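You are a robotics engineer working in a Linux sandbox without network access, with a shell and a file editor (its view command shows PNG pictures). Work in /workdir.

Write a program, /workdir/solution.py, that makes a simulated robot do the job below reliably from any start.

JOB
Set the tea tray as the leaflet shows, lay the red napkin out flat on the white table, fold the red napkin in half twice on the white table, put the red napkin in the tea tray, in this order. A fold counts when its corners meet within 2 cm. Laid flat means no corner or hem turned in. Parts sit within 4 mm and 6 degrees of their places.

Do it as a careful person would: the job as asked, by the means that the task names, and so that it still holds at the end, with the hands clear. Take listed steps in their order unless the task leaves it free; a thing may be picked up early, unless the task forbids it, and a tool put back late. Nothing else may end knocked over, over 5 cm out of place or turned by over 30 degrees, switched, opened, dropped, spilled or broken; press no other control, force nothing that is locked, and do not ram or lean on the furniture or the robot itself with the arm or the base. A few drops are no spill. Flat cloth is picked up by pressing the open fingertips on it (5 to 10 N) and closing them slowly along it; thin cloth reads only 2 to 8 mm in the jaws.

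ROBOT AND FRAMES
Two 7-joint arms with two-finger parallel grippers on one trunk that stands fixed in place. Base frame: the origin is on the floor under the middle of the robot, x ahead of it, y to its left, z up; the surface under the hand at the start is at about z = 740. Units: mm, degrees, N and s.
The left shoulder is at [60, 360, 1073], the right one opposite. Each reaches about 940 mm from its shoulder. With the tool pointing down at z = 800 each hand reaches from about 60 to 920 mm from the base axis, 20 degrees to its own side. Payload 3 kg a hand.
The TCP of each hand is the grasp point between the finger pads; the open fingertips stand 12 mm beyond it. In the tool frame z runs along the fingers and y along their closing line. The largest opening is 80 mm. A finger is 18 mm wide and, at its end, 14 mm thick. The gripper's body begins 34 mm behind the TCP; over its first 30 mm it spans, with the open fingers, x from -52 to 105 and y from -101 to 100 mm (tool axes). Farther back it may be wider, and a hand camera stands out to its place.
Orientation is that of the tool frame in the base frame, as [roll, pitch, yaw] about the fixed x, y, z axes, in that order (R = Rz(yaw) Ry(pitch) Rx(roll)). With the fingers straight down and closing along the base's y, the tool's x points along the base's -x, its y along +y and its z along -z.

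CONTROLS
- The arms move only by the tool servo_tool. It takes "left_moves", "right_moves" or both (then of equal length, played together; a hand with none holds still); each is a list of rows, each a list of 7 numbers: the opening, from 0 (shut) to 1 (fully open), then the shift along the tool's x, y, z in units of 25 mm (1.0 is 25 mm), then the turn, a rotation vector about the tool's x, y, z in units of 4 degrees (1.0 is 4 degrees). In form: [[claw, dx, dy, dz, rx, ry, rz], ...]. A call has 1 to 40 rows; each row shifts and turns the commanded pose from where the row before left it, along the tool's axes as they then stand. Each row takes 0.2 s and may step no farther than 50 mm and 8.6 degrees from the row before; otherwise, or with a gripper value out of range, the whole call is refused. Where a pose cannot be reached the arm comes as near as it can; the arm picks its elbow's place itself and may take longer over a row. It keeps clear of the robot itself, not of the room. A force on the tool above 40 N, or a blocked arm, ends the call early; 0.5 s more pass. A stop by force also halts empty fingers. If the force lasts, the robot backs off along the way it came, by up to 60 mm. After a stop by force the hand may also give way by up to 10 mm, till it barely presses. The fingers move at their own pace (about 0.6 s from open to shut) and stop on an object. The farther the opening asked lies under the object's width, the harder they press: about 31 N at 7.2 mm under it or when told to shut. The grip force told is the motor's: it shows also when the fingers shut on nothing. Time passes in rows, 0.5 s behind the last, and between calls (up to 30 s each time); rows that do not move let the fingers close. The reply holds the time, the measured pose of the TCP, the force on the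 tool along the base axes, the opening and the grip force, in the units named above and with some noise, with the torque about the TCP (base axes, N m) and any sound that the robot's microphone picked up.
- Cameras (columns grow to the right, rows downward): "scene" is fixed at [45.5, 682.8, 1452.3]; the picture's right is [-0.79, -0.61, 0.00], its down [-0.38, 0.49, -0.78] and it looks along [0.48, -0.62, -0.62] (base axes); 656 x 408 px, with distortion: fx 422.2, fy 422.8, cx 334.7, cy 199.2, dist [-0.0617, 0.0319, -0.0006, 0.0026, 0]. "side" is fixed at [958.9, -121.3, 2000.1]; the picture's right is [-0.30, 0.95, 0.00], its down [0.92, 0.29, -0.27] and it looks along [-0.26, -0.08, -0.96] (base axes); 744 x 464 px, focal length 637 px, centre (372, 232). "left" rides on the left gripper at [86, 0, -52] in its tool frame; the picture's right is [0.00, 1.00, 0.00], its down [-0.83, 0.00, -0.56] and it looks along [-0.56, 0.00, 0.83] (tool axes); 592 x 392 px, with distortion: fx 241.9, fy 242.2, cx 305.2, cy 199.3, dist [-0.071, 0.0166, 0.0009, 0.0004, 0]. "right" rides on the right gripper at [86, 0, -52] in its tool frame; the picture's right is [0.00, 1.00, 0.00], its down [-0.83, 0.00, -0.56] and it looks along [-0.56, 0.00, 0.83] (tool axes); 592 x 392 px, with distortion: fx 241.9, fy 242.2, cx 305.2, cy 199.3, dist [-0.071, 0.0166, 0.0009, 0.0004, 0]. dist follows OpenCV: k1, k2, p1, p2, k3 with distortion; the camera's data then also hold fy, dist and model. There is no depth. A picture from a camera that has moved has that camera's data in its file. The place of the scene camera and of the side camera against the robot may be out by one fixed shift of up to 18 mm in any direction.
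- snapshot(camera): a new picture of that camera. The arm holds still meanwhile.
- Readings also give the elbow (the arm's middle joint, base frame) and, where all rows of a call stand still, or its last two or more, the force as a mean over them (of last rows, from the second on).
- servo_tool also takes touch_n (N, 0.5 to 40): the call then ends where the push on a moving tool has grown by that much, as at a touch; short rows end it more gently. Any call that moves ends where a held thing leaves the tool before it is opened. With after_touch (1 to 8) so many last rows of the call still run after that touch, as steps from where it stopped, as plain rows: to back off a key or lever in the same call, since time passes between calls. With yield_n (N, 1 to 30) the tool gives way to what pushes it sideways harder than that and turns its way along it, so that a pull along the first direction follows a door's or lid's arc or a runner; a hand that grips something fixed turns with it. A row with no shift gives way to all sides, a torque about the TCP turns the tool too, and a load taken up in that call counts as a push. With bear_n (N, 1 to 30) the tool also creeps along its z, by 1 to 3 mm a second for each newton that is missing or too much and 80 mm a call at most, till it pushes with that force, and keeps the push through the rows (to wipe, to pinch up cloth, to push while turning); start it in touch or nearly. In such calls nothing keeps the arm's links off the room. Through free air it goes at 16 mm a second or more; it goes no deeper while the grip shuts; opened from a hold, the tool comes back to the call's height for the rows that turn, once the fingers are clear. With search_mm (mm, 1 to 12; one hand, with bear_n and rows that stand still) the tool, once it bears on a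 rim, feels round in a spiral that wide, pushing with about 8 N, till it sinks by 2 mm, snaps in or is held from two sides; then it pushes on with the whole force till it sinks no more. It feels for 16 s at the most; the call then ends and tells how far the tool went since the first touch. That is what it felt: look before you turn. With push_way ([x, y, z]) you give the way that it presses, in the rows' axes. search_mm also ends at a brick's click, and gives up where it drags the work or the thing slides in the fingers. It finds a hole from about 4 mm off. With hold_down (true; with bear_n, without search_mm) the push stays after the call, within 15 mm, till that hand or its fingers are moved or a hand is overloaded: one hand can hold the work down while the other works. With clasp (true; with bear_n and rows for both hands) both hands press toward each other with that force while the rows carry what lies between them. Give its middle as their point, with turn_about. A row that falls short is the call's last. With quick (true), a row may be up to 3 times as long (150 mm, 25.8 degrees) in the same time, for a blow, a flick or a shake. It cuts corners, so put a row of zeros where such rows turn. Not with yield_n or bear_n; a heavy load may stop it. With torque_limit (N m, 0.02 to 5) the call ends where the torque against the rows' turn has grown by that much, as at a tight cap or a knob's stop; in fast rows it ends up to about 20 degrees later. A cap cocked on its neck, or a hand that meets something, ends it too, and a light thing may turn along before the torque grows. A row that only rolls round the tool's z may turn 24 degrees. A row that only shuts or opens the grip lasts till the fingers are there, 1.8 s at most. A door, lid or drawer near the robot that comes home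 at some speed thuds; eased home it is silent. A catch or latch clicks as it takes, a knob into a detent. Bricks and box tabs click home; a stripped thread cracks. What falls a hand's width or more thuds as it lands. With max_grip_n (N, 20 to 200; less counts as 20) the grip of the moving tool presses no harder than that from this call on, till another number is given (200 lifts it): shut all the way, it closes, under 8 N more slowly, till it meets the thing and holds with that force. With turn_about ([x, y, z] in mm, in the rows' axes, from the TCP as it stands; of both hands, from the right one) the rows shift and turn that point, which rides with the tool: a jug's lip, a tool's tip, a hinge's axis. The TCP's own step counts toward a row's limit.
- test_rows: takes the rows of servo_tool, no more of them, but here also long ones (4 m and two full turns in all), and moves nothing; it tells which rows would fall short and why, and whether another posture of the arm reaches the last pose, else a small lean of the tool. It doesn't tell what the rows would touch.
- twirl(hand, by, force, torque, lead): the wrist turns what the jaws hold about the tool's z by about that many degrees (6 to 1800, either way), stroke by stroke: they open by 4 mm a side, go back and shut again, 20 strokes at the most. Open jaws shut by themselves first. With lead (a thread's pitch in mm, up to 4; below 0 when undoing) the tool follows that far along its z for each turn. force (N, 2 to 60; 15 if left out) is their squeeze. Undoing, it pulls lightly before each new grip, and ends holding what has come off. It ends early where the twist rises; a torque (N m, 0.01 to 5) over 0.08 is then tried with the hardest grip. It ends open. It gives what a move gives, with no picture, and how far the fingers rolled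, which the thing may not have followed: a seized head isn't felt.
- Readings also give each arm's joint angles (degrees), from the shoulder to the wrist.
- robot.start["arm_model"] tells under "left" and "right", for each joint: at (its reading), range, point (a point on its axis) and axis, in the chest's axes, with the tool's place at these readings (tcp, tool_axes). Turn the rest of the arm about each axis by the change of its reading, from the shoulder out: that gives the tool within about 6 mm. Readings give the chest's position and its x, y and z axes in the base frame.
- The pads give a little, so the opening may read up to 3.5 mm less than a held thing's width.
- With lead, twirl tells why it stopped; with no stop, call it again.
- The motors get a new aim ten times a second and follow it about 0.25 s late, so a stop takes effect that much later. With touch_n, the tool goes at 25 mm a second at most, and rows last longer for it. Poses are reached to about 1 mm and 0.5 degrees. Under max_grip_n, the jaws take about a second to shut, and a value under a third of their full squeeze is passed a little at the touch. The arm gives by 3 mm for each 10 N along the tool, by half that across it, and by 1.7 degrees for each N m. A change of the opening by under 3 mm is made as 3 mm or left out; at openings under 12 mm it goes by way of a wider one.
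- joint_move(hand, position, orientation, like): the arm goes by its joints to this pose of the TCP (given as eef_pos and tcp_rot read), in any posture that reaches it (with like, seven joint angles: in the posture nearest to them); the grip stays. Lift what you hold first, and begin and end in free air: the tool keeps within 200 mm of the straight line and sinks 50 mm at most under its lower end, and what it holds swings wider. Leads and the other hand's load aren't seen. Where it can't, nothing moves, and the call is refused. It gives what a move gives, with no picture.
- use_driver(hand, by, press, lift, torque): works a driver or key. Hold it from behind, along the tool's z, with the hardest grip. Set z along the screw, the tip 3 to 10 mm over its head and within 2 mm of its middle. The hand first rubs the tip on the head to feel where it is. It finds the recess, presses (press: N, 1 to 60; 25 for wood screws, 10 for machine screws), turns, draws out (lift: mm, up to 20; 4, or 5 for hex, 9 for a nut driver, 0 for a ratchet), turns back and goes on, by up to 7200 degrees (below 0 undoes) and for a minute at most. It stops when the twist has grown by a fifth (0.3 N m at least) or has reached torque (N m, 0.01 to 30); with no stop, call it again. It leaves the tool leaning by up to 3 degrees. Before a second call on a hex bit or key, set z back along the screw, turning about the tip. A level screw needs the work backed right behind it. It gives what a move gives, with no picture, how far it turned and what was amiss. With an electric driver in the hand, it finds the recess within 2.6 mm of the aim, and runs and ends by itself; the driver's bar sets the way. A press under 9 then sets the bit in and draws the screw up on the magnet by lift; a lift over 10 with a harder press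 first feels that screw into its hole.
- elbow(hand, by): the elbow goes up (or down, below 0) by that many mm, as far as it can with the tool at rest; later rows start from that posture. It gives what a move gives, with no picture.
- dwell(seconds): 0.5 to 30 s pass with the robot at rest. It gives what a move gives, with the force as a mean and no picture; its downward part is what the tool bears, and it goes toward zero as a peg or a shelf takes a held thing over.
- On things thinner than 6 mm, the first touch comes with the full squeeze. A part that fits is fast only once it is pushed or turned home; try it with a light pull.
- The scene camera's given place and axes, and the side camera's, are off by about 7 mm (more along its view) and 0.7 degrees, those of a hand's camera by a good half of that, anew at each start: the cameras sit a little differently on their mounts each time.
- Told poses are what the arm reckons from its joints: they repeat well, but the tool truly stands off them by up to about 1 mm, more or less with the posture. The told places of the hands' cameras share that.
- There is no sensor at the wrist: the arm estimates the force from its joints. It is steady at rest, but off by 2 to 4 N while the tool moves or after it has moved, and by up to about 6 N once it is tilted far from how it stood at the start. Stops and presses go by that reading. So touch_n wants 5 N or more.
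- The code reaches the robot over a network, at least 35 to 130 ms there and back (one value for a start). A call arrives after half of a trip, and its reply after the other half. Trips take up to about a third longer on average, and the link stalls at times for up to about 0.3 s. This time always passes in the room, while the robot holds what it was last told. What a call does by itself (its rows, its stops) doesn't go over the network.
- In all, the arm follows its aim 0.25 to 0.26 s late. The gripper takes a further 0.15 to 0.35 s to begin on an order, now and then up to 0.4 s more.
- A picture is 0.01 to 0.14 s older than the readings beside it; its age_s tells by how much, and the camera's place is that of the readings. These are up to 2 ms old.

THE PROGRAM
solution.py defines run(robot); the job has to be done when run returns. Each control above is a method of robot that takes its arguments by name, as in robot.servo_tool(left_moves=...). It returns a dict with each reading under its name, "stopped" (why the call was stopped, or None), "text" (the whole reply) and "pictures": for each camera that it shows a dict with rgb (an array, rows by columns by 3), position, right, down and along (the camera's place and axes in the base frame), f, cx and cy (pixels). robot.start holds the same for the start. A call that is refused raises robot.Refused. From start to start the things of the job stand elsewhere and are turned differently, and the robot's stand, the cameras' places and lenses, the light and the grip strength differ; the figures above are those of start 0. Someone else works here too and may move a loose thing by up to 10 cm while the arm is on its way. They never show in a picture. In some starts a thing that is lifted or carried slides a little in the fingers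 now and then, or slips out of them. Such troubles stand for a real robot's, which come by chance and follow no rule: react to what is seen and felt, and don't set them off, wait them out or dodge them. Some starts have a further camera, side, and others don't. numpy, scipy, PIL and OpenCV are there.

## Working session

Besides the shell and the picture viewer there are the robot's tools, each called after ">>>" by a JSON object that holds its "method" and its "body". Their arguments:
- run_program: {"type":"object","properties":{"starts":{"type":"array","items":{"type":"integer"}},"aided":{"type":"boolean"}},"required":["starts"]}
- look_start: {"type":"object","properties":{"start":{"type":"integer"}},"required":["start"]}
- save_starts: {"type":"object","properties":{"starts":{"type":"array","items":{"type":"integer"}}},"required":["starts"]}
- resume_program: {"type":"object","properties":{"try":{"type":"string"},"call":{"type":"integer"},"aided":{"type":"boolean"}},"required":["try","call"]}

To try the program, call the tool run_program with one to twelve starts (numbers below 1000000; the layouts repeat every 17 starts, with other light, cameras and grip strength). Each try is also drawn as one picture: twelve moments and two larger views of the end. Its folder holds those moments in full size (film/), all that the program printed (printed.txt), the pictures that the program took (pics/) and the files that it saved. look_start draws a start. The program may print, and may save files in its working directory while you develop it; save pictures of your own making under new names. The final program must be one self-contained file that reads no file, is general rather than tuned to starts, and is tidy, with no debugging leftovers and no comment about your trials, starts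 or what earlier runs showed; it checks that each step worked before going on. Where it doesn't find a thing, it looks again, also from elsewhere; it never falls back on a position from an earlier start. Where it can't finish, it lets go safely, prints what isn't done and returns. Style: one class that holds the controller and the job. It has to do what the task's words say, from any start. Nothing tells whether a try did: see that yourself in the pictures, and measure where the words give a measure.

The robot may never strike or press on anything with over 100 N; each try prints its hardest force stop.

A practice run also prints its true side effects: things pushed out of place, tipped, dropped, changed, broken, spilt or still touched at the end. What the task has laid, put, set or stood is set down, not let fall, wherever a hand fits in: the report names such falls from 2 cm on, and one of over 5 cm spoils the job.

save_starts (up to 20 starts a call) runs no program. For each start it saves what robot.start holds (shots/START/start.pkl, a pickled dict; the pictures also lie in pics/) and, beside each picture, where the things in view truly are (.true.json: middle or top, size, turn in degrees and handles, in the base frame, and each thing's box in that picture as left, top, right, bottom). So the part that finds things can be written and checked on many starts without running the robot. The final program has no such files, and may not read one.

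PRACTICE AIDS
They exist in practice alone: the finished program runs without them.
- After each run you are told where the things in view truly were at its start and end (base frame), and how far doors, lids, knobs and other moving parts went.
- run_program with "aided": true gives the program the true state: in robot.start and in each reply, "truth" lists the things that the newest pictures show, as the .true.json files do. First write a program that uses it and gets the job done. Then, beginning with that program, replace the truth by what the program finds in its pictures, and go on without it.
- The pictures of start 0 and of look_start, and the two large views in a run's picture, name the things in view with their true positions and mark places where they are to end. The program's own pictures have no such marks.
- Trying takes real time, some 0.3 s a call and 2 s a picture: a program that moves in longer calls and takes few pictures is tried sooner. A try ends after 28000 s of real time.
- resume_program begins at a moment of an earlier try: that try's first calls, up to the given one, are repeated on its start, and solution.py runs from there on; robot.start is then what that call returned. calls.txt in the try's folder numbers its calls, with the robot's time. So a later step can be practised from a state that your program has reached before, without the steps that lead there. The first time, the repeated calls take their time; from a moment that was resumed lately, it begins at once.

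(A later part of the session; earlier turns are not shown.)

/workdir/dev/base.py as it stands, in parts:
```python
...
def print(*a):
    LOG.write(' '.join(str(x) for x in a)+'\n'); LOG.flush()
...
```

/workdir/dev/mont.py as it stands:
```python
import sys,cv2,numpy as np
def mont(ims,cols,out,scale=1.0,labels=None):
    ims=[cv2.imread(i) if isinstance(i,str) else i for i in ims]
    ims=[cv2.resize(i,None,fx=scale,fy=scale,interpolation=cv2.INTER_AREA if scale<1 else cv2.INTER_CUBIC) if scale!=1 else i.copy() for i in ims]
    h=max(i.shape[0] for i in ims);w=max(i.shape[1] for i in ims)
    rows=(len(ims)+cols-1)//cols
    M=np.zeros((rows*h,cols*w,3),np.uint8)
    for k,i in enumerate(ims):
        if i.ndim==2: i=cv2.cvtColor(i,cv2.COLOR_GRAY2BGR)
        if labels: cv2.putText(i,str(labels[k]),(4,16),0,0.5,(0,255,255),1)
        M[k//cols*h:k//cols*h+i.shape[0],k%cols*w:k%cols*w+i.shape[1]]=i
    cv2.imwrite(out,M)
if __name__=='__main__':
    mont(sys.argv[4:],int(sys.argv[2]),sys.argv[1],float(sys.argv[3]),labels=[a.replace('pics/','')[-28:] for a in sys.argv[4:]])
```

View /workdir/runs/132_start553/film.png

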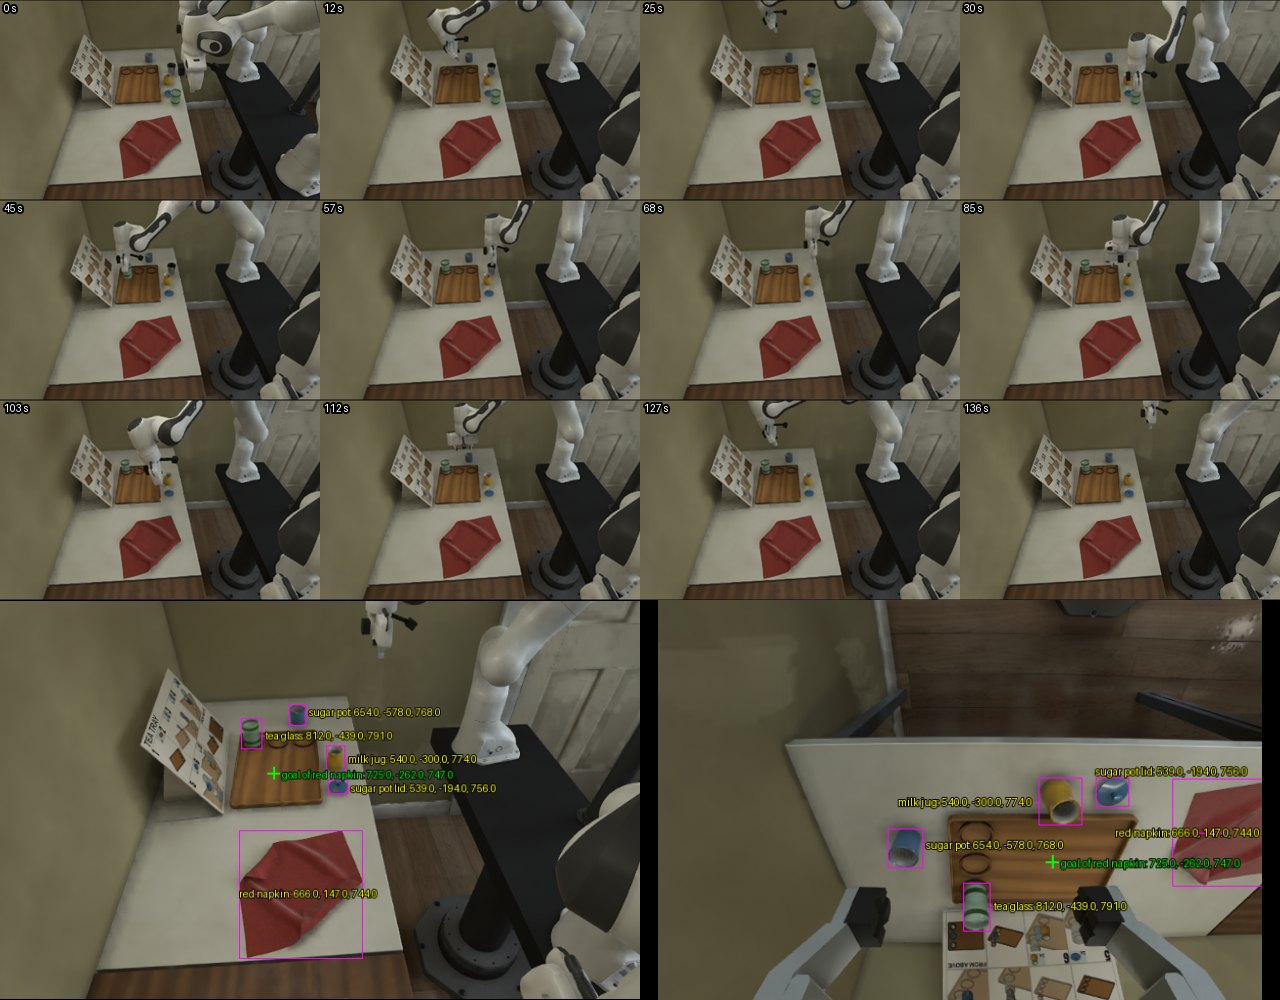

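```bash
cd /workdir; ls runs/132_start553/pics | head -80; cat dev/pp.py; python3 dev/pp.py 132_553 4 0.54 11:23; cat src/*tea*.py 2>/dev/null | head -5; ls src
```

```text
000_left.json
000_left.png
000_right.json
000_right.png
000_scene.json
000_scene.png
000_side.json
000_side.png
005_right.json
005_right.png
007_right.json
007_right.png
010_right.json
010_right.png
012_right.json
012_right.png
015_right.json
015_right.png
017_right.json
017_right.png
020_right.json
020_right.png
023_right.json
023_right.png
028_right.json
028_right.png
030_right.json
030_right.png
034_right.json
034_right.png
039_right.json
039_right.png
042_right.json
042_right.png
050_right.json
050_right.png
052_right.json
052_right.png
054_right.json
054_right.png
057_right.json
057_right.png
059_right.json
059_right.png
062_right.json
062_right.png
064_right.json
064_right.png
067_right.json
067_right.png
069_right.json
069_right.png
072_right.json
072_right.png
074_right.json
074_right.png
077_right.json
077_right.png
079_right.json
079_right.png
082_right.json
082_right.png
085_right.json
085_right.png
087_right.json
087_right.png
"""pp.py run_start cols scale first:last|i,j [crop]  - pictures of a plain run, by position in the pics folder"""
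import sys,glob,cv2,numpy as np
sys.path.insert(0,'/workdir/dev')
from mont import mont
ims=[];lab=[]
for a in sys.argv[1].split(','):
    r,s=a.split('_'); F=sorted(f for f in glob.glob(f'/workdir/runs/{int(r):03d}_*start{s}/pics/*.png') if not f.split('/')[-1].startswith('000'))
    F.sort(key=lambda f:int(f.split('/')[-1].split('_')[0]))
    for i in [i%len(F) for p in sys.argv[4].split(',') for i in (range(*map(int,p.split(':'))) if ':' in p else [int(p)])]:
        im=cv2.imread(F[i])
        if len(sys.argv)>5: x0,x1,y0,y1=map(int,sys.argv[5].split(',')); im=im[y0:y1,x0:x1].copy()
        ims.append(np.clip(im*(220/np.percentile(im,99)),0,255).astype(np.uint8)); lab.append(f'{s}:{i} '+F[i].split('/')[-1][:-4])
mont(ims,int(sys.argv[2]),'/workdir/v/a.png',float(sys.argv[3]),lab)
a_head.py
b_core.py
c_tray.py
d_parts.py
d_set.py
e_flat.py
f_fold.py
g_job.py
```

View /workdir/v/a.png

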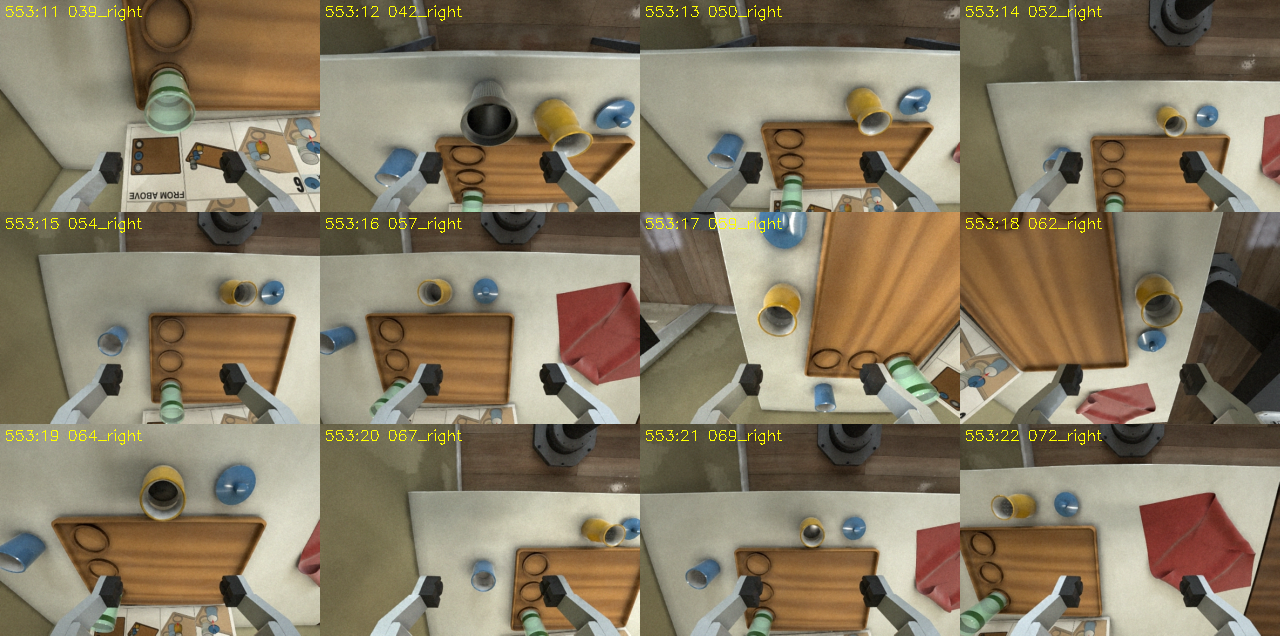

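```bash
cd /workdir; cat src/d_set.py; ls runs/132_start553/film
```

```text
    def note_parts(self, views, near_only=False):
        """Note where the loose parts stand in these views; gives the names of those that show."""
        shown = []
        for name in ("milk jug", "sugar pot", "sugar pot lid", "tea glass", "tea infuser"):
            if name not in self.done and (name in self.feet or not near_only):
                around, reach = (self.feet[name], 160) if near_only else (self.tray, 520)
                foot = self.find_part(views, name, around, reach)
                if foot is not None:
                    self.feet[name] = foot
                    shown.append(name)
        return shown

    def search_part(self, name):
        """Look over the table, first where the hand is, until a part shows; one that lies is stood up."""
        self.feet.pop(name, None)
        here = axes(self.tray[2]) @ (self.off_wall(self.position("right")) - self.tray[:2])
        for offset in (here, (-130, -140), (-130, 120), (-190, -260), (-190, 0), (-130, 260), (0, -280),
                       (0, -130), (0, 100)):
            view = self.look_from("right", offset, 240, 0, 20)
            self.follow_tray(view)
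            patch = self.spot_patch(view, name) if name in LYING else None
            if (patch is not None and self.stand_up(name, patch)) or name in self.note_parts([view]):
                return
        raise RuntimeError(f"the {name} cannot be found")

    def off_wall(self, place):
        """The nearest place over which the hand can turn without meeting the wall."""
        return np.array([place[0], max(place[1], self.wall + 130)])

    def see_lying(self, name, around):
        """Look from three sides; gives the middle and yaw of the part if it lies there, else None."""
        views = []
        for yaw in (-85, 85, 0):
            self.fly("right", at(self.off_wall(around), TABLE + 150), tool(yaw), 1.0, clear=TABLE + 150)
            views.append(self.look("right"))
        return self.fit_lying(views, name, around)

    # ------------------------------------------------------ setting the tray

    def seat(self, name):
        """Where a part's foot belongs: in its ring, or on the part that already stands there."""
        ring = PARTS[name]["ring"]
        return at(self.on_tray([ring, RING_ROW]) + self.off_ring.get(ring, 0.0), TABLE + PARTS[name]["seat"])

    def clearance(self, name, position, orientation):
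        """Least distance from the open right hand to the wall, the tray's rim and the other parts."""
        angles = np.radians(np.arange(0, 360, 20))
        circle = np.stack([np.cos(angles), np.sin(angles), 0 * angles], axis=1)
        points = [[position[0] + x, self.wall, position[2] + 60] for x in range(-150, 151, 15)]
        points += list(self.tray_rim(self.tray)[0] - [0, 0, 3])
        for other, foot in self.feet.items():
            if other != name:
                for radius, height in PARTS[other]["profile"]:
                    points += list(foot + circle * radius + [0, 0, height])
        local = ((np.array(points) - position) @ orientation)[:, None]
        half = min(PARTS[name]["width"] + 30, 80) / 2 + 20
        boxes = np.array([BODY_BOX, [(-11, -half, -34), (11, half, 12)]], float)
        outside = np.maximum(boxes[:, 0] - local, local - boxes[:, 1])
        return (np.linalg.norm(outside.clip(0), axis=2) + outside.max(axis=2).clip(max=0)).min()

    def room(self, name, position, yaw, tilt):
        """How well a pose suits the right hand: its clearance, less any strain on the arm."""
        pose = tool(yaw, tilt)
        strain = max(self.strain("right", position + [0, 0, up], pose) for up in (0, 60))
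        twist = max(0, abs(wrap(yaw, 360)) - 120)
        return min(self.clearance(name, position, pose), 14) - strain / 2 - 3 * twist

    def grip_angles(self, name, failed):
        """The yaw and tilt at which the hand reaches a part and has room, away from yaws that failed."""
        usual, position = PARTS[name]["tilt"], self.feet[name] + [0, 0, PARTS[name]["grip"]]

        def worth(angles):
            return (self.room(name, position, *angles)
                    - 12 * sum(abs(wrap(angles[0] - yaw, 180)) < 25 for yaw in failed)
                    - abs(angles[0]) / 20 - (angles[1] != usual) * (6 + angles[1] / 5))

        return max(((yaw, tilt) for yaw in range(-120, 121, 15) for tilt in (usual, 14, 25)), key=worth)

    def hover(self, name, failed):
        """Bring the open hand over a part, looking and following until it stands right below."""
        part = PARTS[name]
        for attempt in range(7):
            if name not in self.feet:
                self.search_part(name)
            foot, angles = self.feet[name], self.grip_angles(name, failed)
            self.fly("right", foot + [0, 0, max(part["profile"][-1][1] + 45, 105)], tool(*angles),
                     min(1.0, (part["width"] + 30) / 80), clear=TABLE + 150)
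            if name not in self.note_parts([self.look("right")], near_only=True):
                del self.feet[name]
                failed = failed + [angles[0]]
            elif np.linalg.norm(self.feet[name] - foot) < 12:
                return angles
        raise RuntimeError(f"the {name} does not show clearly")

    def holds(self, name):
        return abs(self.opening("right") - PARTS[name]["width"] + 1) < 6

    def release(self, name):
        """Open the right hand and lift it clear of the parts."""
        self.held = None
        self.go("right", (None, None, min(1.0, (PARTS[name]["width"] + 24) / 80)), (None, None, None),
                (at(self.position("right"), TABLE + 160), None, None), least=[2, 2, 4], step=30)

    def take(self, name, pose):
        """Grip the part that stands below the hand; True if the jaws hold it."""
        grip = self.feet[name] + [0, 0, PARTS[name]["grip"] + 9 * max(pose[2, 0], 0)]
        above = self.feet[name] + [0, 0, PARTS[name]["profile"][-1][1] + 20]
        if self.go("right", (at(grip, self.position("right")[2]), None, None), (above, pose, None), rest=0):
            self.go("right", (grip, pose, None), step=5, touch_n=8)
        if self.reached("right", grip, pose):
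            self.go("right", (None, None, 0.0), rest=1)
            self.held = name
        return self.held is not None and self.holds(name)

    def between_fingers(self):
        """The fine detail of the right camera's picture where a held part shows."""
        view = self.look("right")
        light, column = view["rgb"].mean(axis=2), int(view["centre"][0])
        detail = cv2.GaussianBlur(light, (0, 0), 1) - cv2.GaussianBlur(light, (0, 0), 3)
        return detail[FINGER_ROW - 85:FINGER_ROW - 20, column - 70:column + 70].ravel()

    def carrying_height(self, name):
        """Height of the TCP for carrying the held part: low, unless it starts out from another part."""
        here = self.position("right")
        over = any(np.hypot(*(foot - here)[:2]) < 35 for other, foot in self.feet.items() if other != name)
        return TABLE + PARTS[name]["entry" if over else "lift"] + PARTS[name]["grip"]

    def lift(self, name):
        """Lift the held part; True if it still hangs well in the jaws.

        The tall glass can slide till it would catch the tray's rim; if it looks changed, it is felt down.
        """
        before = self.between_fingers() if name == "tea glass" else None
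        self.go("right", (at(self.position("right"), self.carrying_height(name)), None, None), step=12)
        if self.holds(name) and (before is None or np.corrcoef(before, self.between_fingers())[0, 1] > 0.3
                                 or self.lower(name, self.feet[name]) < 7):
            return True
        self.held = None
        return False

    def way_round(self, name, start, goal):
        """A place to pass on the way so that a part carried low keeps off the others, or None."""
        others = np.array([foot[:2] for other, foot in self.feet.items() if other != name]).reshape(-1, 2)
        at_ends = np.linalg.norm(others - np.array([start, goal])[:, None], axis=2).min(axis=0)
        room = np.minimum(80, at_ends - 1)
        share = np.linspace(0, 1, 40)[:, None]
        places = [(start + goal) / 2] + [self.on_tray((x, y)) for x in range(-200, 61, 20)
                                         for y in range(-320, 301, 20)]
        for via in sorted(places, key=lambda p: np.linalg.norm(p - start) + np.linalg.norm(p - goal)):
            path = np.concatenate([start + share * (via - start), via + share * (goal - via)])
            if np.all(np.linalg.norm(path[:, None] - others, axis=2) > room):
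                return via
        return None

    def carry(self, name, goal, pose):
        """Carry the held part low over the table to a place; True if it is still in the hand."""
        start, height = self.position("right")[:2], self.carrying_height(name)
        via = self.way_round(name, start, goal)
        if via is None:
            via, height = (start + goal) / 2, height + 80
        self.go("right", (at(start, height), None, None), step=12, rest=0)
        if self.holds(name):
            self.go("right", (at(via, height), pose, None), (at(goal, height), None, None), step=18)
        return self.holds(name)

    def lower(self, name, foot):
        """Lower the held part until it rests; gives how far it stays above the foot's height."""
        rest = foot + [0, 0, PARTS[name]["grip"]]
        self.go("right", (rest - [0, 0, 4], None, None), step=4, touch_n=6)
        self.feet[name] = foot
        return self.position("right")[2] - rest[2]

    def ease_in(self, name):
        """Lower the held part at its place, feeling round if it stops high; gives how high it stays."""
        for shift in ((0, 0), (2.5, 0), (-2.5, 0), (0, 2.5), (0, -2.5), (0, 0)):
            foot, here = self.seat(name) + at(shift, 0), self.position("right")
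            level = foot[2] + PARTS[name]["grip"] + 11
            if here[2] < level:
                self.go("right", (at(here, level), None, None), (at(foot, level), None, None), step=5)
            high = self.lower(name, foot)
            if not 4.5 < high < 12:
                break
        return high

    def put_in(self, name):
        """Bring the held part in from the side and lower it; gives how high it stays, or None."""
        part = PARTS[name]
        pose, entry = tool(self.tray[2], part["tilt"]), TABLE + part["entry"] + part["grip"]
        beside = self.on_tray([part["ring"] - 20, RING_ROW + 95])
        if not self.carry(name, beside, pose):
            return None
        self.follow_tray(self.look("right"))
        way = [(at(beside, entry), None, None), (at(self.seat(name), entry), pose, None)]
        if self.go("right", *way, step=15) and self.holds(name):
            high = self.ease_in(name)
            if -3 < high < 12:
                return high
        self.go("right", (at(self.position("right"), entry), None, None), way[0], step=15)
        return None

    def free_place(self, name):
        """A place on the tray's floor that is well away from the other parts."""
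        others = [foot for other, foot in self.feet.items() if other != name]
        places = [at(self.on_tray((x, y)), TRAY_FLOOR) for y in (90, 50, 10) for x in (-30, 30, -70)]
        return max(places, key=lambda p: min([150] + [np.linalg.norm(foot - p) for foot in others]))

    def set_aside(self, name, tilt):
        """Stand the held part on the tray, where it can be gripped anew."""
        place = self.free_place(name)
        if self.carry(name, place[:2], tool(0, tilt)):
            self.lower(name, place)

    def bring_down(self, place, pose):
        """Take the held part over the others to a place and lower it there until it rests."""
        self.fly("right", at(place, TABLE + 135), tool(), clear=TABLE + 135, step=25)
        if self.fly("right", place + [0, 0, 20], pose, clear=TABLE + 135, step=15):
            self.go("right", (place - [0, 0, 10], None, None), step=4, touch_n=6)

    def stand_up(self, name, around):
        """If a part lies on its side near a place, stand it up on the tray; True if it was stood up.

        The hand takes it leaning toward its mouth; where it cannot, it first lays it on the tray.
        """
        top, place = PARTS[name]["profile"][-1][1], self.free_place(name)
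        for attempt in range(5):
            lying = self.see_lying(name, around)
            if lying is None:
                break
            around, yaw = lying[0], lying[1] + 180
            grip = around + at(axes(yaw)[0] * (8 - top / 2), 6)
            flip, tilt = max(((0, -20), (0, 0), (180, 0), (0, 20), (180, 20)),
                             key=lambda way: self.room(name, grip, yaw + way[0], way[1]) - way[1] / 5)
            if (self.fly("right", grip + [0, 0, 45], tool(yaw + flip, tilt), clear=TABLE + 150)
                    and self.go("right", (grip, None, None), step=5, touch_n=8)):
                self.go("right", (None, None, 0.0), rest=1)
            if self.holds(name) and tilt < 0:
                goal = place + [0, 0, top - 7]
                yaw = max((-90, -120, 120, 90), key=lambda angle: self.room(name, goal, angle, 65))
                self.bring_down(goal, tool(yaw, 65))
                self.release(name)
                self.feet[name] = place
                return True
            if self.holds(name):
                around = place + [0, 0, LYING[name]]
                self.bring_down(around + [0, 0, 6], tool(flip / 2, tilt))
            self.release(name)
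        return False

    def look_at_ring(self, name):
        return self.look_from("right", (PARTS[name]["ring"], RING_ROW), 160, self.tray[2], 0)

    def track_tray(self, view):
        """Follow the tray and what stands in it, from its far corner if a view shows too little of it."""
        if not self.follow_tray(view):
            self.follow_tray(self.look_at_ring("tea glass"))
        self.feet.update({name: self.seat(name) for name in self.done})

    def settle(self, name, high):
        """Whether a part that was put in is seen to sit; one that is askew is set down anew."""
        for attempt in range(4):
            view = self.look("right")
            self.track_tray(view)
            foot, share = self.fit_part(view, name, self.seat(name))
            if share < 0.3:
                break
            if high <= 4.5 and np.linalg.norm(foot - self.seat(name)) < 3.5:
                self.off_ring.setdefault(PARTS[name]["ring"], (foot - self.seat(name))[:2])
                return True
            if attempt < 3:
                self.feet[name] = foot
                if self.take(name, tool(self.tray[2], PARTS[name]["tilt"])):
                    high = self.ease_in(name)
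                self.release(name)
        return False

    def set_part(self, name):
        """Take a part to its place, again and again until it is seen to sit there."""
        failed = []
        for attempt in range(7):
            yaw, tilt = self.hover(name, failed)
            taken = self.take(name, tool(yaw, tilt)) and self.lift(name)
            failed = [] if taken else failed + [yaw]
            high = self.put_in(name) if taken and tilt == PARTS[name]["tilt"] else None
            if high is None and self.held and self.holds(name):
                self.set_aside(name, tilt)
            elif high is None:
                del self.feet[name]
            self.release(name)
            if high is None:
                self.track_tray(self.look("right"))
            elif self.settle(name, high):
                self.done.append(name)
                return
        raise RuntimeError(f"the {name} does not sit in its place")

00_0s.png
01_12s.png
02_25s.png
03_30s.png
04_45s.png
05_57s.png
06_68s.png
07_85s.png
08_103s.png
09_112s.png
10_127s.png
11_136s.png
```

```bash
cd /workdir; cat src/a_head.py src/b_core.py; cat src/g_job.py
```

```text
"""Sets the tea tray, lays the napkin flat, folds it twice and puts it in the tray."""
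import cv2
import numpy as np
from scipy.ndimage import gaussian_filter1d, map_coordinates
from scipy.optimize import least_squares
from scipy.spatial.transform import Rotation

HANDS = ("left", "right")
SHOULDER = {"left": np.array([60.0, 360.0]), "right": np.array([60.0, -360.0])}
SHOULDER_HEIGHT = 1073.0
ELBOW_UP = [0.0, 0.0, 0.0, 120.0, 0.0, 60.0, 0.0]
TABLE = 740.0
TOUCH = TABLE + 12.5            # height of the TCP when the fingertips touch the table
TABLE_BOX = (200, 1000, -800, 600)
FINGER_ROW = 255                # the fingers show below this row of a hand camera's picture
TRAY_HALF = np.array([133.8, 183.6])
TRAY_RIM = TABLE + 20
TRAY_FLOOR = TABLE + 7
NAPKIN = 310.0
RING_ROW = -129.0               # place of the three rings along the tray
NEAREST_FOLD = 520.0            # least x of the napkin's middle at which the elbows leave room to fold it
FEW_RIDGES = 20                 # a napkin with fewer sharp points on its face counts as smooth
# The way of the fingertip that raises an overhanging hem: ahead of the table's edge, above the table.
SCOOP = [(-10, -23), (-8, -18), (-7, -8), (-5, -2), (-2, 4), (2, 9), (6, 16)]
BODY_BOX = [(-52, -101, -200), (105, 100, -34)]     # the gripper's body in the tool frame

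# profile: (radius, height) from the foot up. tint: the mix of red, green and blue that marks the part.
# grip: height of the TCP over the foot. width: what the jaws hold. tilt: of the hand that holds it.
# ring: its place across the tray. Heights of its foot over the table: seat (in its place), entry (as it
# is brought in) and lift (as it is carried: low, yet clear of the tray's rim if it slides in the jaws).
PARTS = {
    "tea glass": dict(profile=[(25, 0), (28.7, 88)], tint=(-1, 1, 0),
                      grip=68, width=56.5, tilt=0, ring=86.5, seat=7, entry=38, lift=38),
    "tea infuser": dict(profile=[(20, 0), (23, 60), (28, 60.1), (28, 72)], tint=(-0.5, 0, 0),
                        grip=72, width=56.3, tilt=0, ring=86.5, seat=35, entry=112, lift=32),
    "sugar pot": dict(profile=[(26, 0), (28.5, 8), (28.5, 55)], tint=(-1, 0, 1),
                      grip=44, width=57, tilt=-8, ring=0, seat=7, entry=46, lift=46),
    "sugar pot lid": dict(profile=[(23.5, 0), (23.5, 6), (29, 6.1), (29, 9), (7, 15), (8.3, 31.5)],
                          tint=(-1, 0, 1), grip=26, width=16.2, tilt=0, ring=0, seat=56, entry=78, lift=38),
    "milk jug": dict(profile=[(25, 0), (28.5, 22), (21.5, 53), (25.3, 69)], tint=(0, 1, -1),
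                     grip=54, width=46.7, tilt=0, ring=-86.5, seat=7, entry=38, lift=38),
}
# Height of a part's middle when it lies on its side.
LYING = {"tea glass": 28, "tea infuser": 25, "sugar pot": 28.5, "milk jug": 27}


def turn(axis, degrees):
    """Rotation matrix about a base axis (by name) or about a vector."""
    vector = np.eye(3)["xyz".index(axis)] if isinstance(axis, str) else unit(axis)
    return Rotation.from_rotvec(vector * np.radians(degrees)).as_matrix()


def tool(yaw=0.0, tilt=0.0):
    """Fingers down; at yaw 0 they close along y. A positive tilt raises the camera."""
    return turn("z", yaw) @ np.diag([-1.0, 1.0, -1.0]) @ turn("y", tilt)


def at(xy, z):
    return np.array([xy[0], xy[1], z], float)


def unit(vector):
    return np.asarray(vector, float) / (np.linalg.norm(vector, axis=-1, keepdims=True) + 1e-12)


def heading(vector):
    return np.degrees(np.arctan2(vector[1], vector[0]))


def axes(degrees):
    """The x and y axes, as rows, of a frame turned in the table's plane."""
    return turn("z", degrees)[:2, :2].T


def wrap(degrees, period, middle=0.0):
    return (degrees - middle + period / 2) % period - period / 2 + middle


class TeaJob:
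    """The controller (motion and cameras) and the job that is built on it."""

    def __init__(self, robot):
        self.robot = robot
        self.state = robot.start
        self.claw = {hand: 1.0 for hand in HANDS}
        self.mount = {hand: np.zeros(6) for hand in HANDS}
        self.white = {}
        self.tray = None
        self.near_edge = self.left_edge = self.wall = None
        self.feet = {}
        self.off_ring = {}
        self.done = []
        self.held = None
        self.napkin = None

    # ---------------------------------------------------------------- motion

    def position(self, hand):
        return np.array(self.state[hand + "_eef_pos"], float)

    def orientation(self, hand):
        return Rotation.from_euler("xyz", self.state[hand + "_tcp_rot"], degrees=True).as_matrix()

    def opening(self, hand):
        return self.state[hand + "_opening"]

    def legs(self, hand, way):
        """Pairs of (position, orientation, claw) along a way; None keeps a value."""
        before = (self.position(hand), self.orientation(hand), self.claw[hand])
        for point in way:
            after = tuple(old if new is None else new for old, new in zip(before, point))
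            yield before, after
            before = after

    def rows(self, hand, way, counts):
        rows = []
        for ((p0, r0, c0), (p1, r1, c1)), count in zip(self.legs(hand, way), counts):
            spin = Rotation.from_matrix(r0.T @ r1).as_rotvec() / count
            for i in range(count):
                frame = r0 @ Rotation.from_rotvec(spin * i).as_matrix()
                rows.append([float(np.clip(c0 + (c1 - c0) * (i + 1) / count, 0, 1)),
                             *(frame.T @ (p1 - p0) / count / 25).tolist(),
                             *(np.degrees(spin) / 4).tolist()])
        return rows

    def move(self, ways, step=40.0, least=1, rest=2, **options):
        """Lead the hands along their ways together; True if no call was stopped."""
        counts = np.max([[max(np.linalg.norm(b[0] - a[0]) / step,
                              np.degrees(Rotation.from_matrix(a[1].T @ b[1]).magnitude()) / 8)
                          for a, b in self.legs(hand, way)] for hand, way in ways.items()], axis=0)
        counts = np.maximum(np.ceil(counts), least).astype(int)
        rows = {hand: self.rows(hand, way, counts) for hand, way in ways.items()}
        for own in rows.values():
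            own += [[own[-1][0]] + [0.0] * 6] * rest
        for first in range(0, counts.sum() + rest, 40):
            part = {hand: own[first:first + 40] for hand, own in rows.items()}
            self.state = self.robot.servo_tool(
                **{hand + "_moves": own for hand, own in part.items()}, **options)
            self.claw.update({hand: own[-1][0] for hand, own in part.items()})
            if self.state["stopped"]:
                return False
        return True

    def go(self, hand, *way, **options):
        return self.move({hand: way}, **options)

    def in_reach(self, hand, way):
        """Whether a hand could follow a way from where it is."""
        reply = self.robot.test_rows(**{hand + "_moves": self.rows(hand, way, [2] * len(way))})
        return "every row is in reach" in reply["text"]

    def reached(self, hand, position, orientation):
        off = Rotation.from_matrix(self.orientation(hand).T @ orientation).magnitude()
        return np.linalg.norm(self.position(hand) - position) < 6 and np.degrees(off) < 4

    def strain(self, hand, position, orientation):
        """By how much a pose puts the wrist too near its shoulder or too far from it."""
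        wrist = (position - at(SHOULDER[hand], SHOULDER_HEIGHT)) @ orientation - [0, 0, 207]
        span = np.hypot(np.linalg.norm(wrist[:2]) - 88, wrist[2])
        return max(0.0, 215 - span, span - 695)

    def swing(self, hand, position, orientation):
        """Go by the joints to a high pose, with the elbow up."""
        try:
            self.state = self.robot.joint_move(
                hand=hand, position=position.tolist(), like=ELBOW_UP,
                orientation=Rotation.from_matrix(orientation).as_euler("xyz", degrees=True).tolist())
        except self.robot.Refused:
            pass

    def fly(self, hand, position, orientation, claw=None, clear=TABLE + 90, step=45.0):
        """Go up to a clear height, across and down; True if the hand got there."""
        for attempt in range(2):
            here = self.position(hand)
            top = max(clear, min(here[2], position[2]))
            way = [(at(here, top), None, None)] if here[2] < top - 5 else []
            way.append((at(position, max(top, position[2])), orientation, claw))
            if position[2] < top:
                way.append((position, None, None))
            if not self.go(hand, *way, step=step) or self.reached(hand, position, orientation):
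                break
            if attempt == 0:
                self.go(hand, (at(self.position(hand), TABLE + 230), None, None))
                self.swing(hand, at(position, max(position[2], TABLE + 230)), orientation)
        return self.reached(hand, position, orientation)

    def park(self, hand):
        """Lift a hand and take it aside, with its elbow up."""
        place = np.array([400.0, SHOULDER[hand][1] * (1.8 if hand == "left" else 1.25), TABLE + 330])
        if self.reached(hand, place, tool()):
            return
        self.go(hand, (at(self.position(hand), max(self.position(hand)[2], TABLE + 230)), None, None),
                (None, None, 1.0), rest=0)
        self.swing(hand, place, tool())
        if not self.reached(hand, place, tool()):
            self.fly(hand, place, tool())

    # --------------------------------------------------------------- cameras

    def look(self, hand):
        return self.view(hand, self.robot.snapshot(camera=hand)["pictures"][hand])

    def view(self, hand, picture):
        """A picture of a hand's camera, scaled so that the table is white, with its geometry."""
        u, _, vt = np.linalg.svd(np.array([picture[k] for k in ("right", "down", "along")], float))
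        view = {"hand": hand, "place": np.array(picture["position"], float), "axes": u @ vt,
                "focal": np.array([picture["f"], picture.get("fy", picture["f"])]),
                "centre": np.array([picture["cx"], picture["cy"]]),
                "dist": np.array(picture.get("dist", [0.0] * 5), float),
                "opening": self.opening(hand), "rgb": np.asarray(picture["rgb"], np.float32)}
        if hand not in self.white:
            pixels = self.plan(view, view["rgb"], TABLE_BOX, TABLE, 8.0)
            pixels = pixels[np.isfinite(pixels[..., 0])]
            level = pixels.min(axis=1)
            self.white[hand] = np.median(pixels[level >= np.percentile(level, 85)], axis=0)
        view["rgb"] = view["rgb"] / self.white[hand]
        logs = np.log(cv2.GaussianBlur(view["rgb"], (0, 0), 0.8) + 0.02)
        view["warm"] = logs[..., 0] - logs[..., 1]
        view["yellow"] = logs[..., 1] - logs[..., 2]
        return view

    def camera(self, view, mount=None):
        """Place and axes of a view's camera with the correction of its mount."""
        mount = self.mount[view["hand"]] if mount is None else mount
        return (view["place"] + mount[:3] @ view["axes"],
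                Rotation.from_rotvec(np.radians(mount[3:])).as_matrix() @ view["axes"])

    def project(self, view, points, mount=None):
        place, frame = self.camera(view, mount)
        local = (points - place) @ frame.T
        depth = np.maximum(local[..., 2], 1e-3)
        x, y = local[..., 0] / depth, local[..., 1] / depth
        k1, k2, p1, p2 = view["dist"][:4]
        r2 = np.minimum(x * x + y * y, 4.0)
        gain = 1 + k1 * r2 + k2 * r2 * r2
        bent = np.stack([x * gain + 2 * p1 * x * y + p2 * (r2 + 2 * x * x),
                         y * gain + 2 * p2 * x * y + p1 * (r2 + 2 * y * y)], axis=-1)
        return bent * view["focal"] + view["centre"]

    def in_sight(self, view, uv):
        """Which pixels lie in the picture and are not hidden by the hand's own fingers."""
        aside = np.abs(uv[..., 0] - view["centre"][0])
        fingers = (uv[..., 1] > FINGER_ROW) & (aside > view["opening"] - 10)
        return np.all((uv > 4) & (uv < np.array(view["rgb"].shape[1::-1]) - 5), axis=-1) & ~fingers

    def sample(self, view, image, points):
        """An image's values at a grid of points in space; NaN where they are out of sight."""
        uv = self.project(view, points).astype(np.float32)
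        values = cv2.remap(np.asarray(image, np.float32), uv, None, cv2.INTER_LINEAR)
        values[~self.in_sight(view, uv)] = np.nan
        return values

    def plan(self, view, image, box, z, grain):
        """An image laid out on the plane at height z: rows along x, columns along y."""
        x, y = np.meshgrid(np.arange(box[0], box[1], grain), np.arange(box[2], box[3], grain),
                           indexing="ij")
        return self.sample(view, image, np.stack([x, y, np.full_like(x, z)], axis=-1))
    # --------------------------------------------------------------- the job

    def set_tray(self):
        self.survey()
        for name in PARTS:
            self.set_part(name)
        self.park("right")

    def survey_left(self):
        """Set the left camera true and measure the free part of the table with it."""
        view = self.look_from("left", (-90, 400), 335, 0, 15)
        self.calibrate("left", [((-60, 185), 200, 45, 20), ((-40, 190), 170, 90, 20),
                                ((-80, 120), 250, 105, 22)])
        self.left_edge = self.find_edge("left", view, (-100, 300), (0, 1))
        error = self.find_edge("left", view, (-160, 350), (-1, 0)) - self.near_edge
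        if abs(error) < 10:
            self.mount["left"][:3] -= view["axes"][:, 0] * error

    def edge_work(self):
        """The hand that reaches the whole strip when it lies at the near edge, and where along the edge."""
        y = self.tray[1] + 285
        if np.linalg.norm([self.near_edge + 297, y] - SHOULDER["right"]) < 760:
            return "right", y
        return "left", max(y, 110.0)

    def lay_out(self):
        self.survey_left()
        self.napkin = self.lay_flat(self.see_napkin("left", self.work_spot()))

    def has_size(self, *size):
        """Whether the napkin was last seen as a neat oblong of about these shares of its side."""
        excess = np.sort(self.napkin["size"]) - np.multiply(size, NAPKIN)
        return np.all((excess > -12) & (excess < 28)) and self.napkin["gaps"].max() < 24

    def in_tray(self, margin):
        """Whether the napkin was last seen this far inside the outside of the tray's rim."""
        local = (self.napkin["outline"] - self.tray[:2]) @ axes(self.tray[2]).T
        return np.all(np.abs(local) < TRAY_HALF - margin)

    def fold_once(self):
        for least in (1.65, 1.55, 0.8, 0.8):
            self.first_fold(self.smooth(self.napkin), least)
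            self.park("right")
            self.napkin = self.see_napkin("left", self.work_spot())
            if self.has_size(0.5, 1):
                return
            self.napkin = self.lay_flat(self.napkin)
        raise RuntimeError("the first fold does not take")

    def fold_twice(self):
        hand, y = self.edge_work()
        if hand == "right":
            self.park("left")
        spot = np.array([self.near_edge + NAPKIN / 2 + 25, max(y, self.napkin["centre"][1])])
        self.slide(hand, self.napkin["centre"], spot, 90 - self.napkin["yaw"])
        self.napkin = self.see_napkin(hand, spot)
        for least in (1.95, 1.85, 0.8, 0.8):
            strip = self.hang_over_edge(hand, self.napkin, y, 0, 22)
            carried = self.second_fold(hand, strip, least)
            self.napkin = self.see_napkin(hand, strip["centre"] + [70 * carried, 0])
            if self.napkin["size"][0] < 0.9 * NAPKIN:
                break
        self.napkin = self.tidy(hand, self.napkin, 2, TABLE + 5)
        if not self.has_size(0.5, 0.5):
            raise RuntimeError("the corners of the second fold do not meet")

    def put_away(self):
        hand, y = self.edge_work()
        spot = np.array([self.near_edge + 125, y + 25])
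        self.slide(hand, self.napkin["centre"], spot, 135 - self.napkin["yaw"])
        self.park("left")
        for least in (2.75, 2.4, 0.8, 0.8):
            self.napkin = self.hang_over_edge("right", self.see_napkin("right", spot), y, 45, 29)
            if self.carry_to_tray(self.near_corner(self.napkin)[1], least):
                break
        else:
            raise RuntimeError("the folded napkin cannot be picked up")
        self.napkin = self.see_napkin("right", self.on_tray([-20, 48]))
        if self.in_tray(18):
            self.napkin = self.tidy("right", self.napkin, 1, TRAY_FLOOR + 4)
        if not (self.in_tray(0) and self.has_size(0.5, 0.5) and len(self.napkin["ridges"]) < FEW_RIDGES):
            raise RuntimeError("the napkin does not lie neatly folded within the tray")

    def check_tray(self):
        """Look once more at the top part in each ring."""
        for name in ("tea infuser", "sugar pot lid", "milk jug"):
            view = self.look_at_ring(name)
            self.follow_tray(view)
            foot, share = self.fit_part(view, name, self.seat(name))
            if share < 0.3 or np.linalg.norm(foot - self.seat(name)) > 4:
                raise RuntimeError(f"the {name} is no longer seen in its place")

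    def withdraw(self):
        """Set down whatever a hand still holds and take both hands clear."""
        for hand in HANDS:
            if self.claw[hand] == 0 and self.opening(hand) > 0.8:
                self.go(hand, (at(self.position(hand), TOUCH + 2), None, None), step=5, touch_n=6)
                self.go(hand, (None, None, 1.0), least=4, rest=4)
            self.park(hand)

    def do_job(self):
        steps = (("set the tea tray", self.set_tray), ("lay the napkin flat", self.lay_out),
                 ("fold it once", self.fold_once), ("fold it again", self.fold_twice),
                 ("put it in the tray", self.put_away), ("check the tea set", self.check_tray))
        for number, (_, step) in enumerate(steps):
            try:
                step()
            except (RuntimeError, ValueError, self.robot.Refused) as trouble:
                print(f"Not done: {', '.join(words for words, _ in steps[number:])}; {trouble}.")
                break
        else:
            print("The tray is set, and the napkin lies folded in it.")
        self.withdraw()


def run(robot):
    TeaJob(robot).do_job()
```

```bash
cd /workdir; cat > solution.py <<'EOF'
def run(robot):
    s = robot.start
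    print("start", s["clock"], s["right_eef_pos"], s["right_opening"], s["right_finger_force"], s["stopped"])
    print(s["text"][:900])
    for i in range(5):
        for cam in ("right", "scene"):
            r = robot.snapshot(camera=cam)
            print(cam, r["clock"], [t for t in r.get("truth", []) if "infuser" in str(t.get("name", t))] if isinstance(r.get("truth"), list) else r.get("truth"))
        robot.dwell(seconds=0.5)
EOF
python3 -c "import ast;ast.parse(open('solution.py').read())" && echo ok
```

```text
ok
```

>>> {"method": "resume_program", "body": {"try": "132_start553", "call": 37, "aided": true}}

```text
start 553: the program crashed; ended at 64 s after 1 calls; force stops 0; side effects: tea infuser on the floor; picture: runs/133_start553/film.png
truly, at the start (base frame, mm): tea glass middle [511.0, -114.0, 784.0], turned -93.0 degrees; tea infuser middle [504.0, -401.0, 776.0], turned 177.0 degrees; sugar pot middle [654.0, -578.0, 768.0], turned -51.0 degrees; sugar pot lid middle [539.0, -194.0, 756.0], turned 80.0 degrees; milk jug middle [540.0, -300.0, 774.0], turned 167.0 degrees; red napkin middle [666.0, 147.0, 744.0], its own corners [[705.0, 116.0, 741.0], [780.0, 321.0, 741.0], [633.0, 116.0, 741.0], [545.0, -21.0, 741.0]], 70% lying open; white table top [775.0, -217.0, 740.0], turned 90.0 degrees; tea tray top [725.0, -262.0, 747.0], turned -90.0 degrees; tea tray middle [725.0, -310.0, 750.0], turned -90.0 degrees
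truly, at the end (base frame, mm): tea glass middle [812.0, -439.0, 791.0], turned -93.0 degrees; tea infuser middle [354.0, -355.0, 242.0], turned 100.0 degrees; sugar pot middle [654.0, -578.0, 768.0], turned -51.0 degrees; sugar pot lid middle [539.0, -194.0, 756.0], turned 80.0 degrees; milk jug middle [540.0, -300.0, 774.0], turned 167.0 degrees; red napkin middle [666.0, 147.0, 744.0], its own corners [[705.0, 116.0, 741.0], [780.0, 321.0, 741.0], [633.0, 116.0, 741.0], [545.0, -21.0, 741.0]], 70% lying open; white table top [775.0, -217.0, 740.0], turned 90.0 degrees; tea tray top [725.0, -262.0, 747.0], turned -90.0 degrees; tea tray middle [725.0, -310.0, 750.0], turned -90.0 degrees; pizza box right back ear middle [531.0, 690.0, 741.0], turned to 0.0 degrees (shut 90.0, open 0.0); pizza box right lid wing middle [541.0, 559.0, 741.0], turned to 0.0 degrees (shut 90.0, open 0.0); pizza box back wall middle [658.0, 689.0, 741.0], turned to -0.0 degrees (shut 90.0, open 0.0); pizza box lid middle [658.0, 562.0, 741.0], turned to 0.0 degrees (shut 90.0, open 0.0)
truly, parts that move: pizza box right back ear turns from 90 (shut) to 0 (open) degrees: 0 at the start, 0 to 0 on the way, 0 at the end; pizza box right lid wing turns from 90 (shut) to 0 (open) degrees: 0 at the start, 0 to 0 on the way, 0 at the end; pizza box back wall turns from 90 (shut) to 0 (open) degrees: -0 at the start, -0 to -0 on the way, -0 at the end; pizza box lid turns from 90 (shut) to 0 (open) degrees: 0 at the start, 0 to 0 on the way, 0 at the end
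start 64.3 [503.9, -400.6, 843.3] 0.0 16.9 stopped in row 5 (right hand): the held thing left the tool; the commanded pose is now the measured one
clock: 64.3
left_eef_pos: [401.0, 647.3, 1070.0]
left_tcp_rot: [-179.9, 0.1, 179.9]
left_contact_force: [0.9, -0.9, -1.1]
left_mean force: [0.9, -0.83, -0.98]
left_wrist_torque: [0.13, 0.18, 0.02]
left_opening: 80.0
left_finger_force: 0.0
left_joint angles: [-15.7, -18.9, -23.1, 137.5, -8.2, 60.2, -33.7]
left_elbow: [22.0, 383.0, 1397.0]
right_eef_pos: [503.9, -400.6, 843.3]
right_tcp_rot: [179.6, 0.0, -179.9]
right_contact_force: [-0.5, 0.8, 0.3]
right_mean force: [-0.05, -0.01, 0.18]
right_wrist_torque: [-0.08, 0.09, 0.02]
right_opening: 0.0
right_finger_force: 16.9
right_joint angles: [-15.7, 9.4, 9.8, 147.8, -3.1, 23.1, -3.3]
right_elbow: [189.7, -382.1, 1371.8]
right joints allow a turn about the tool's z of: [130.0, -250.0]
chest position: [-0.1, 0.1, 1073.0]
chest axes: [[1.0, 0.0, -0.0001], [0.0, 1.0, 0.0], [0.0001, 0.0, 1.0]]
stopped in row 5 (right hand): the held thing left th
Traceback (most recent call last):
  File "solution.py", line 8, in run
    print(cam, r["clock"], [t for t in r.get("truth", []) if "infuser" in str(t.get("name", t))] if isinstance(r.get("truth"), list) else r.get("truth"))
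               ~^^^^^^^^^
KeyError: 'clock'
```

```bash
cd /workdir; cp dev/clean_v5.py solution.py; cmp solution.py runs/132_start557/solution.py && echo "restored, identical to run 132"; for s in 546 547 548 549 550 551 552 554 555 556 557; do echo $s $(wc -l < runs/132_start$s/calls.txt) $(ls runs/132_start$s/pics/*.png | wc -l) $(cat runs/132_start$s/printed.txt); done; python3 - <<'EOF'
import cv2,numpy as np
ims=[]
for s in (548,549,550,551,552,554,555,556,557):
    im=cv2.imread(f'/workdir/runs/132_start{s}/film.png')[600:,640:]
    im=cv2.resize(im,(512,320),interpolation=cv2.INTER_AREA)
    cv2.putText(im,str(s),(20,20),0,0.7,(0,255,255),2); ims.append(im)
cv2.imwrite('/workdir/v/b.png',np.vstack([np.hstack(ims[i:i+3]) for i in (0,3,6)]))
EOF
```

```text
restored, identical to run 132
546 270 65 The tray is set, and the napkin lies folded in it.
547 253 61 The tray is set, and the napkin lies folded in it.
548 271 65 The tray is set, and the napkin lies folded in it.
549 313 69 The tray is set, and the napkin lies folded in it.
550 267 66 The tray is set, and the napkin lies folded in it.
551 292 73 The tray is set, and the napkin lies folded in it.
552 268 63 The tray is set, and the napkin lies folded in it.
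554 299 66 The tray is set, and the napkin lies folded in it.
555 267 69 The tray is set, and the napkin lies folded in it.
556 273 63 The tray is set, and the napkin lies folded in it.
557 280 66 The tray is set, and the napkin lies folded in it.
```

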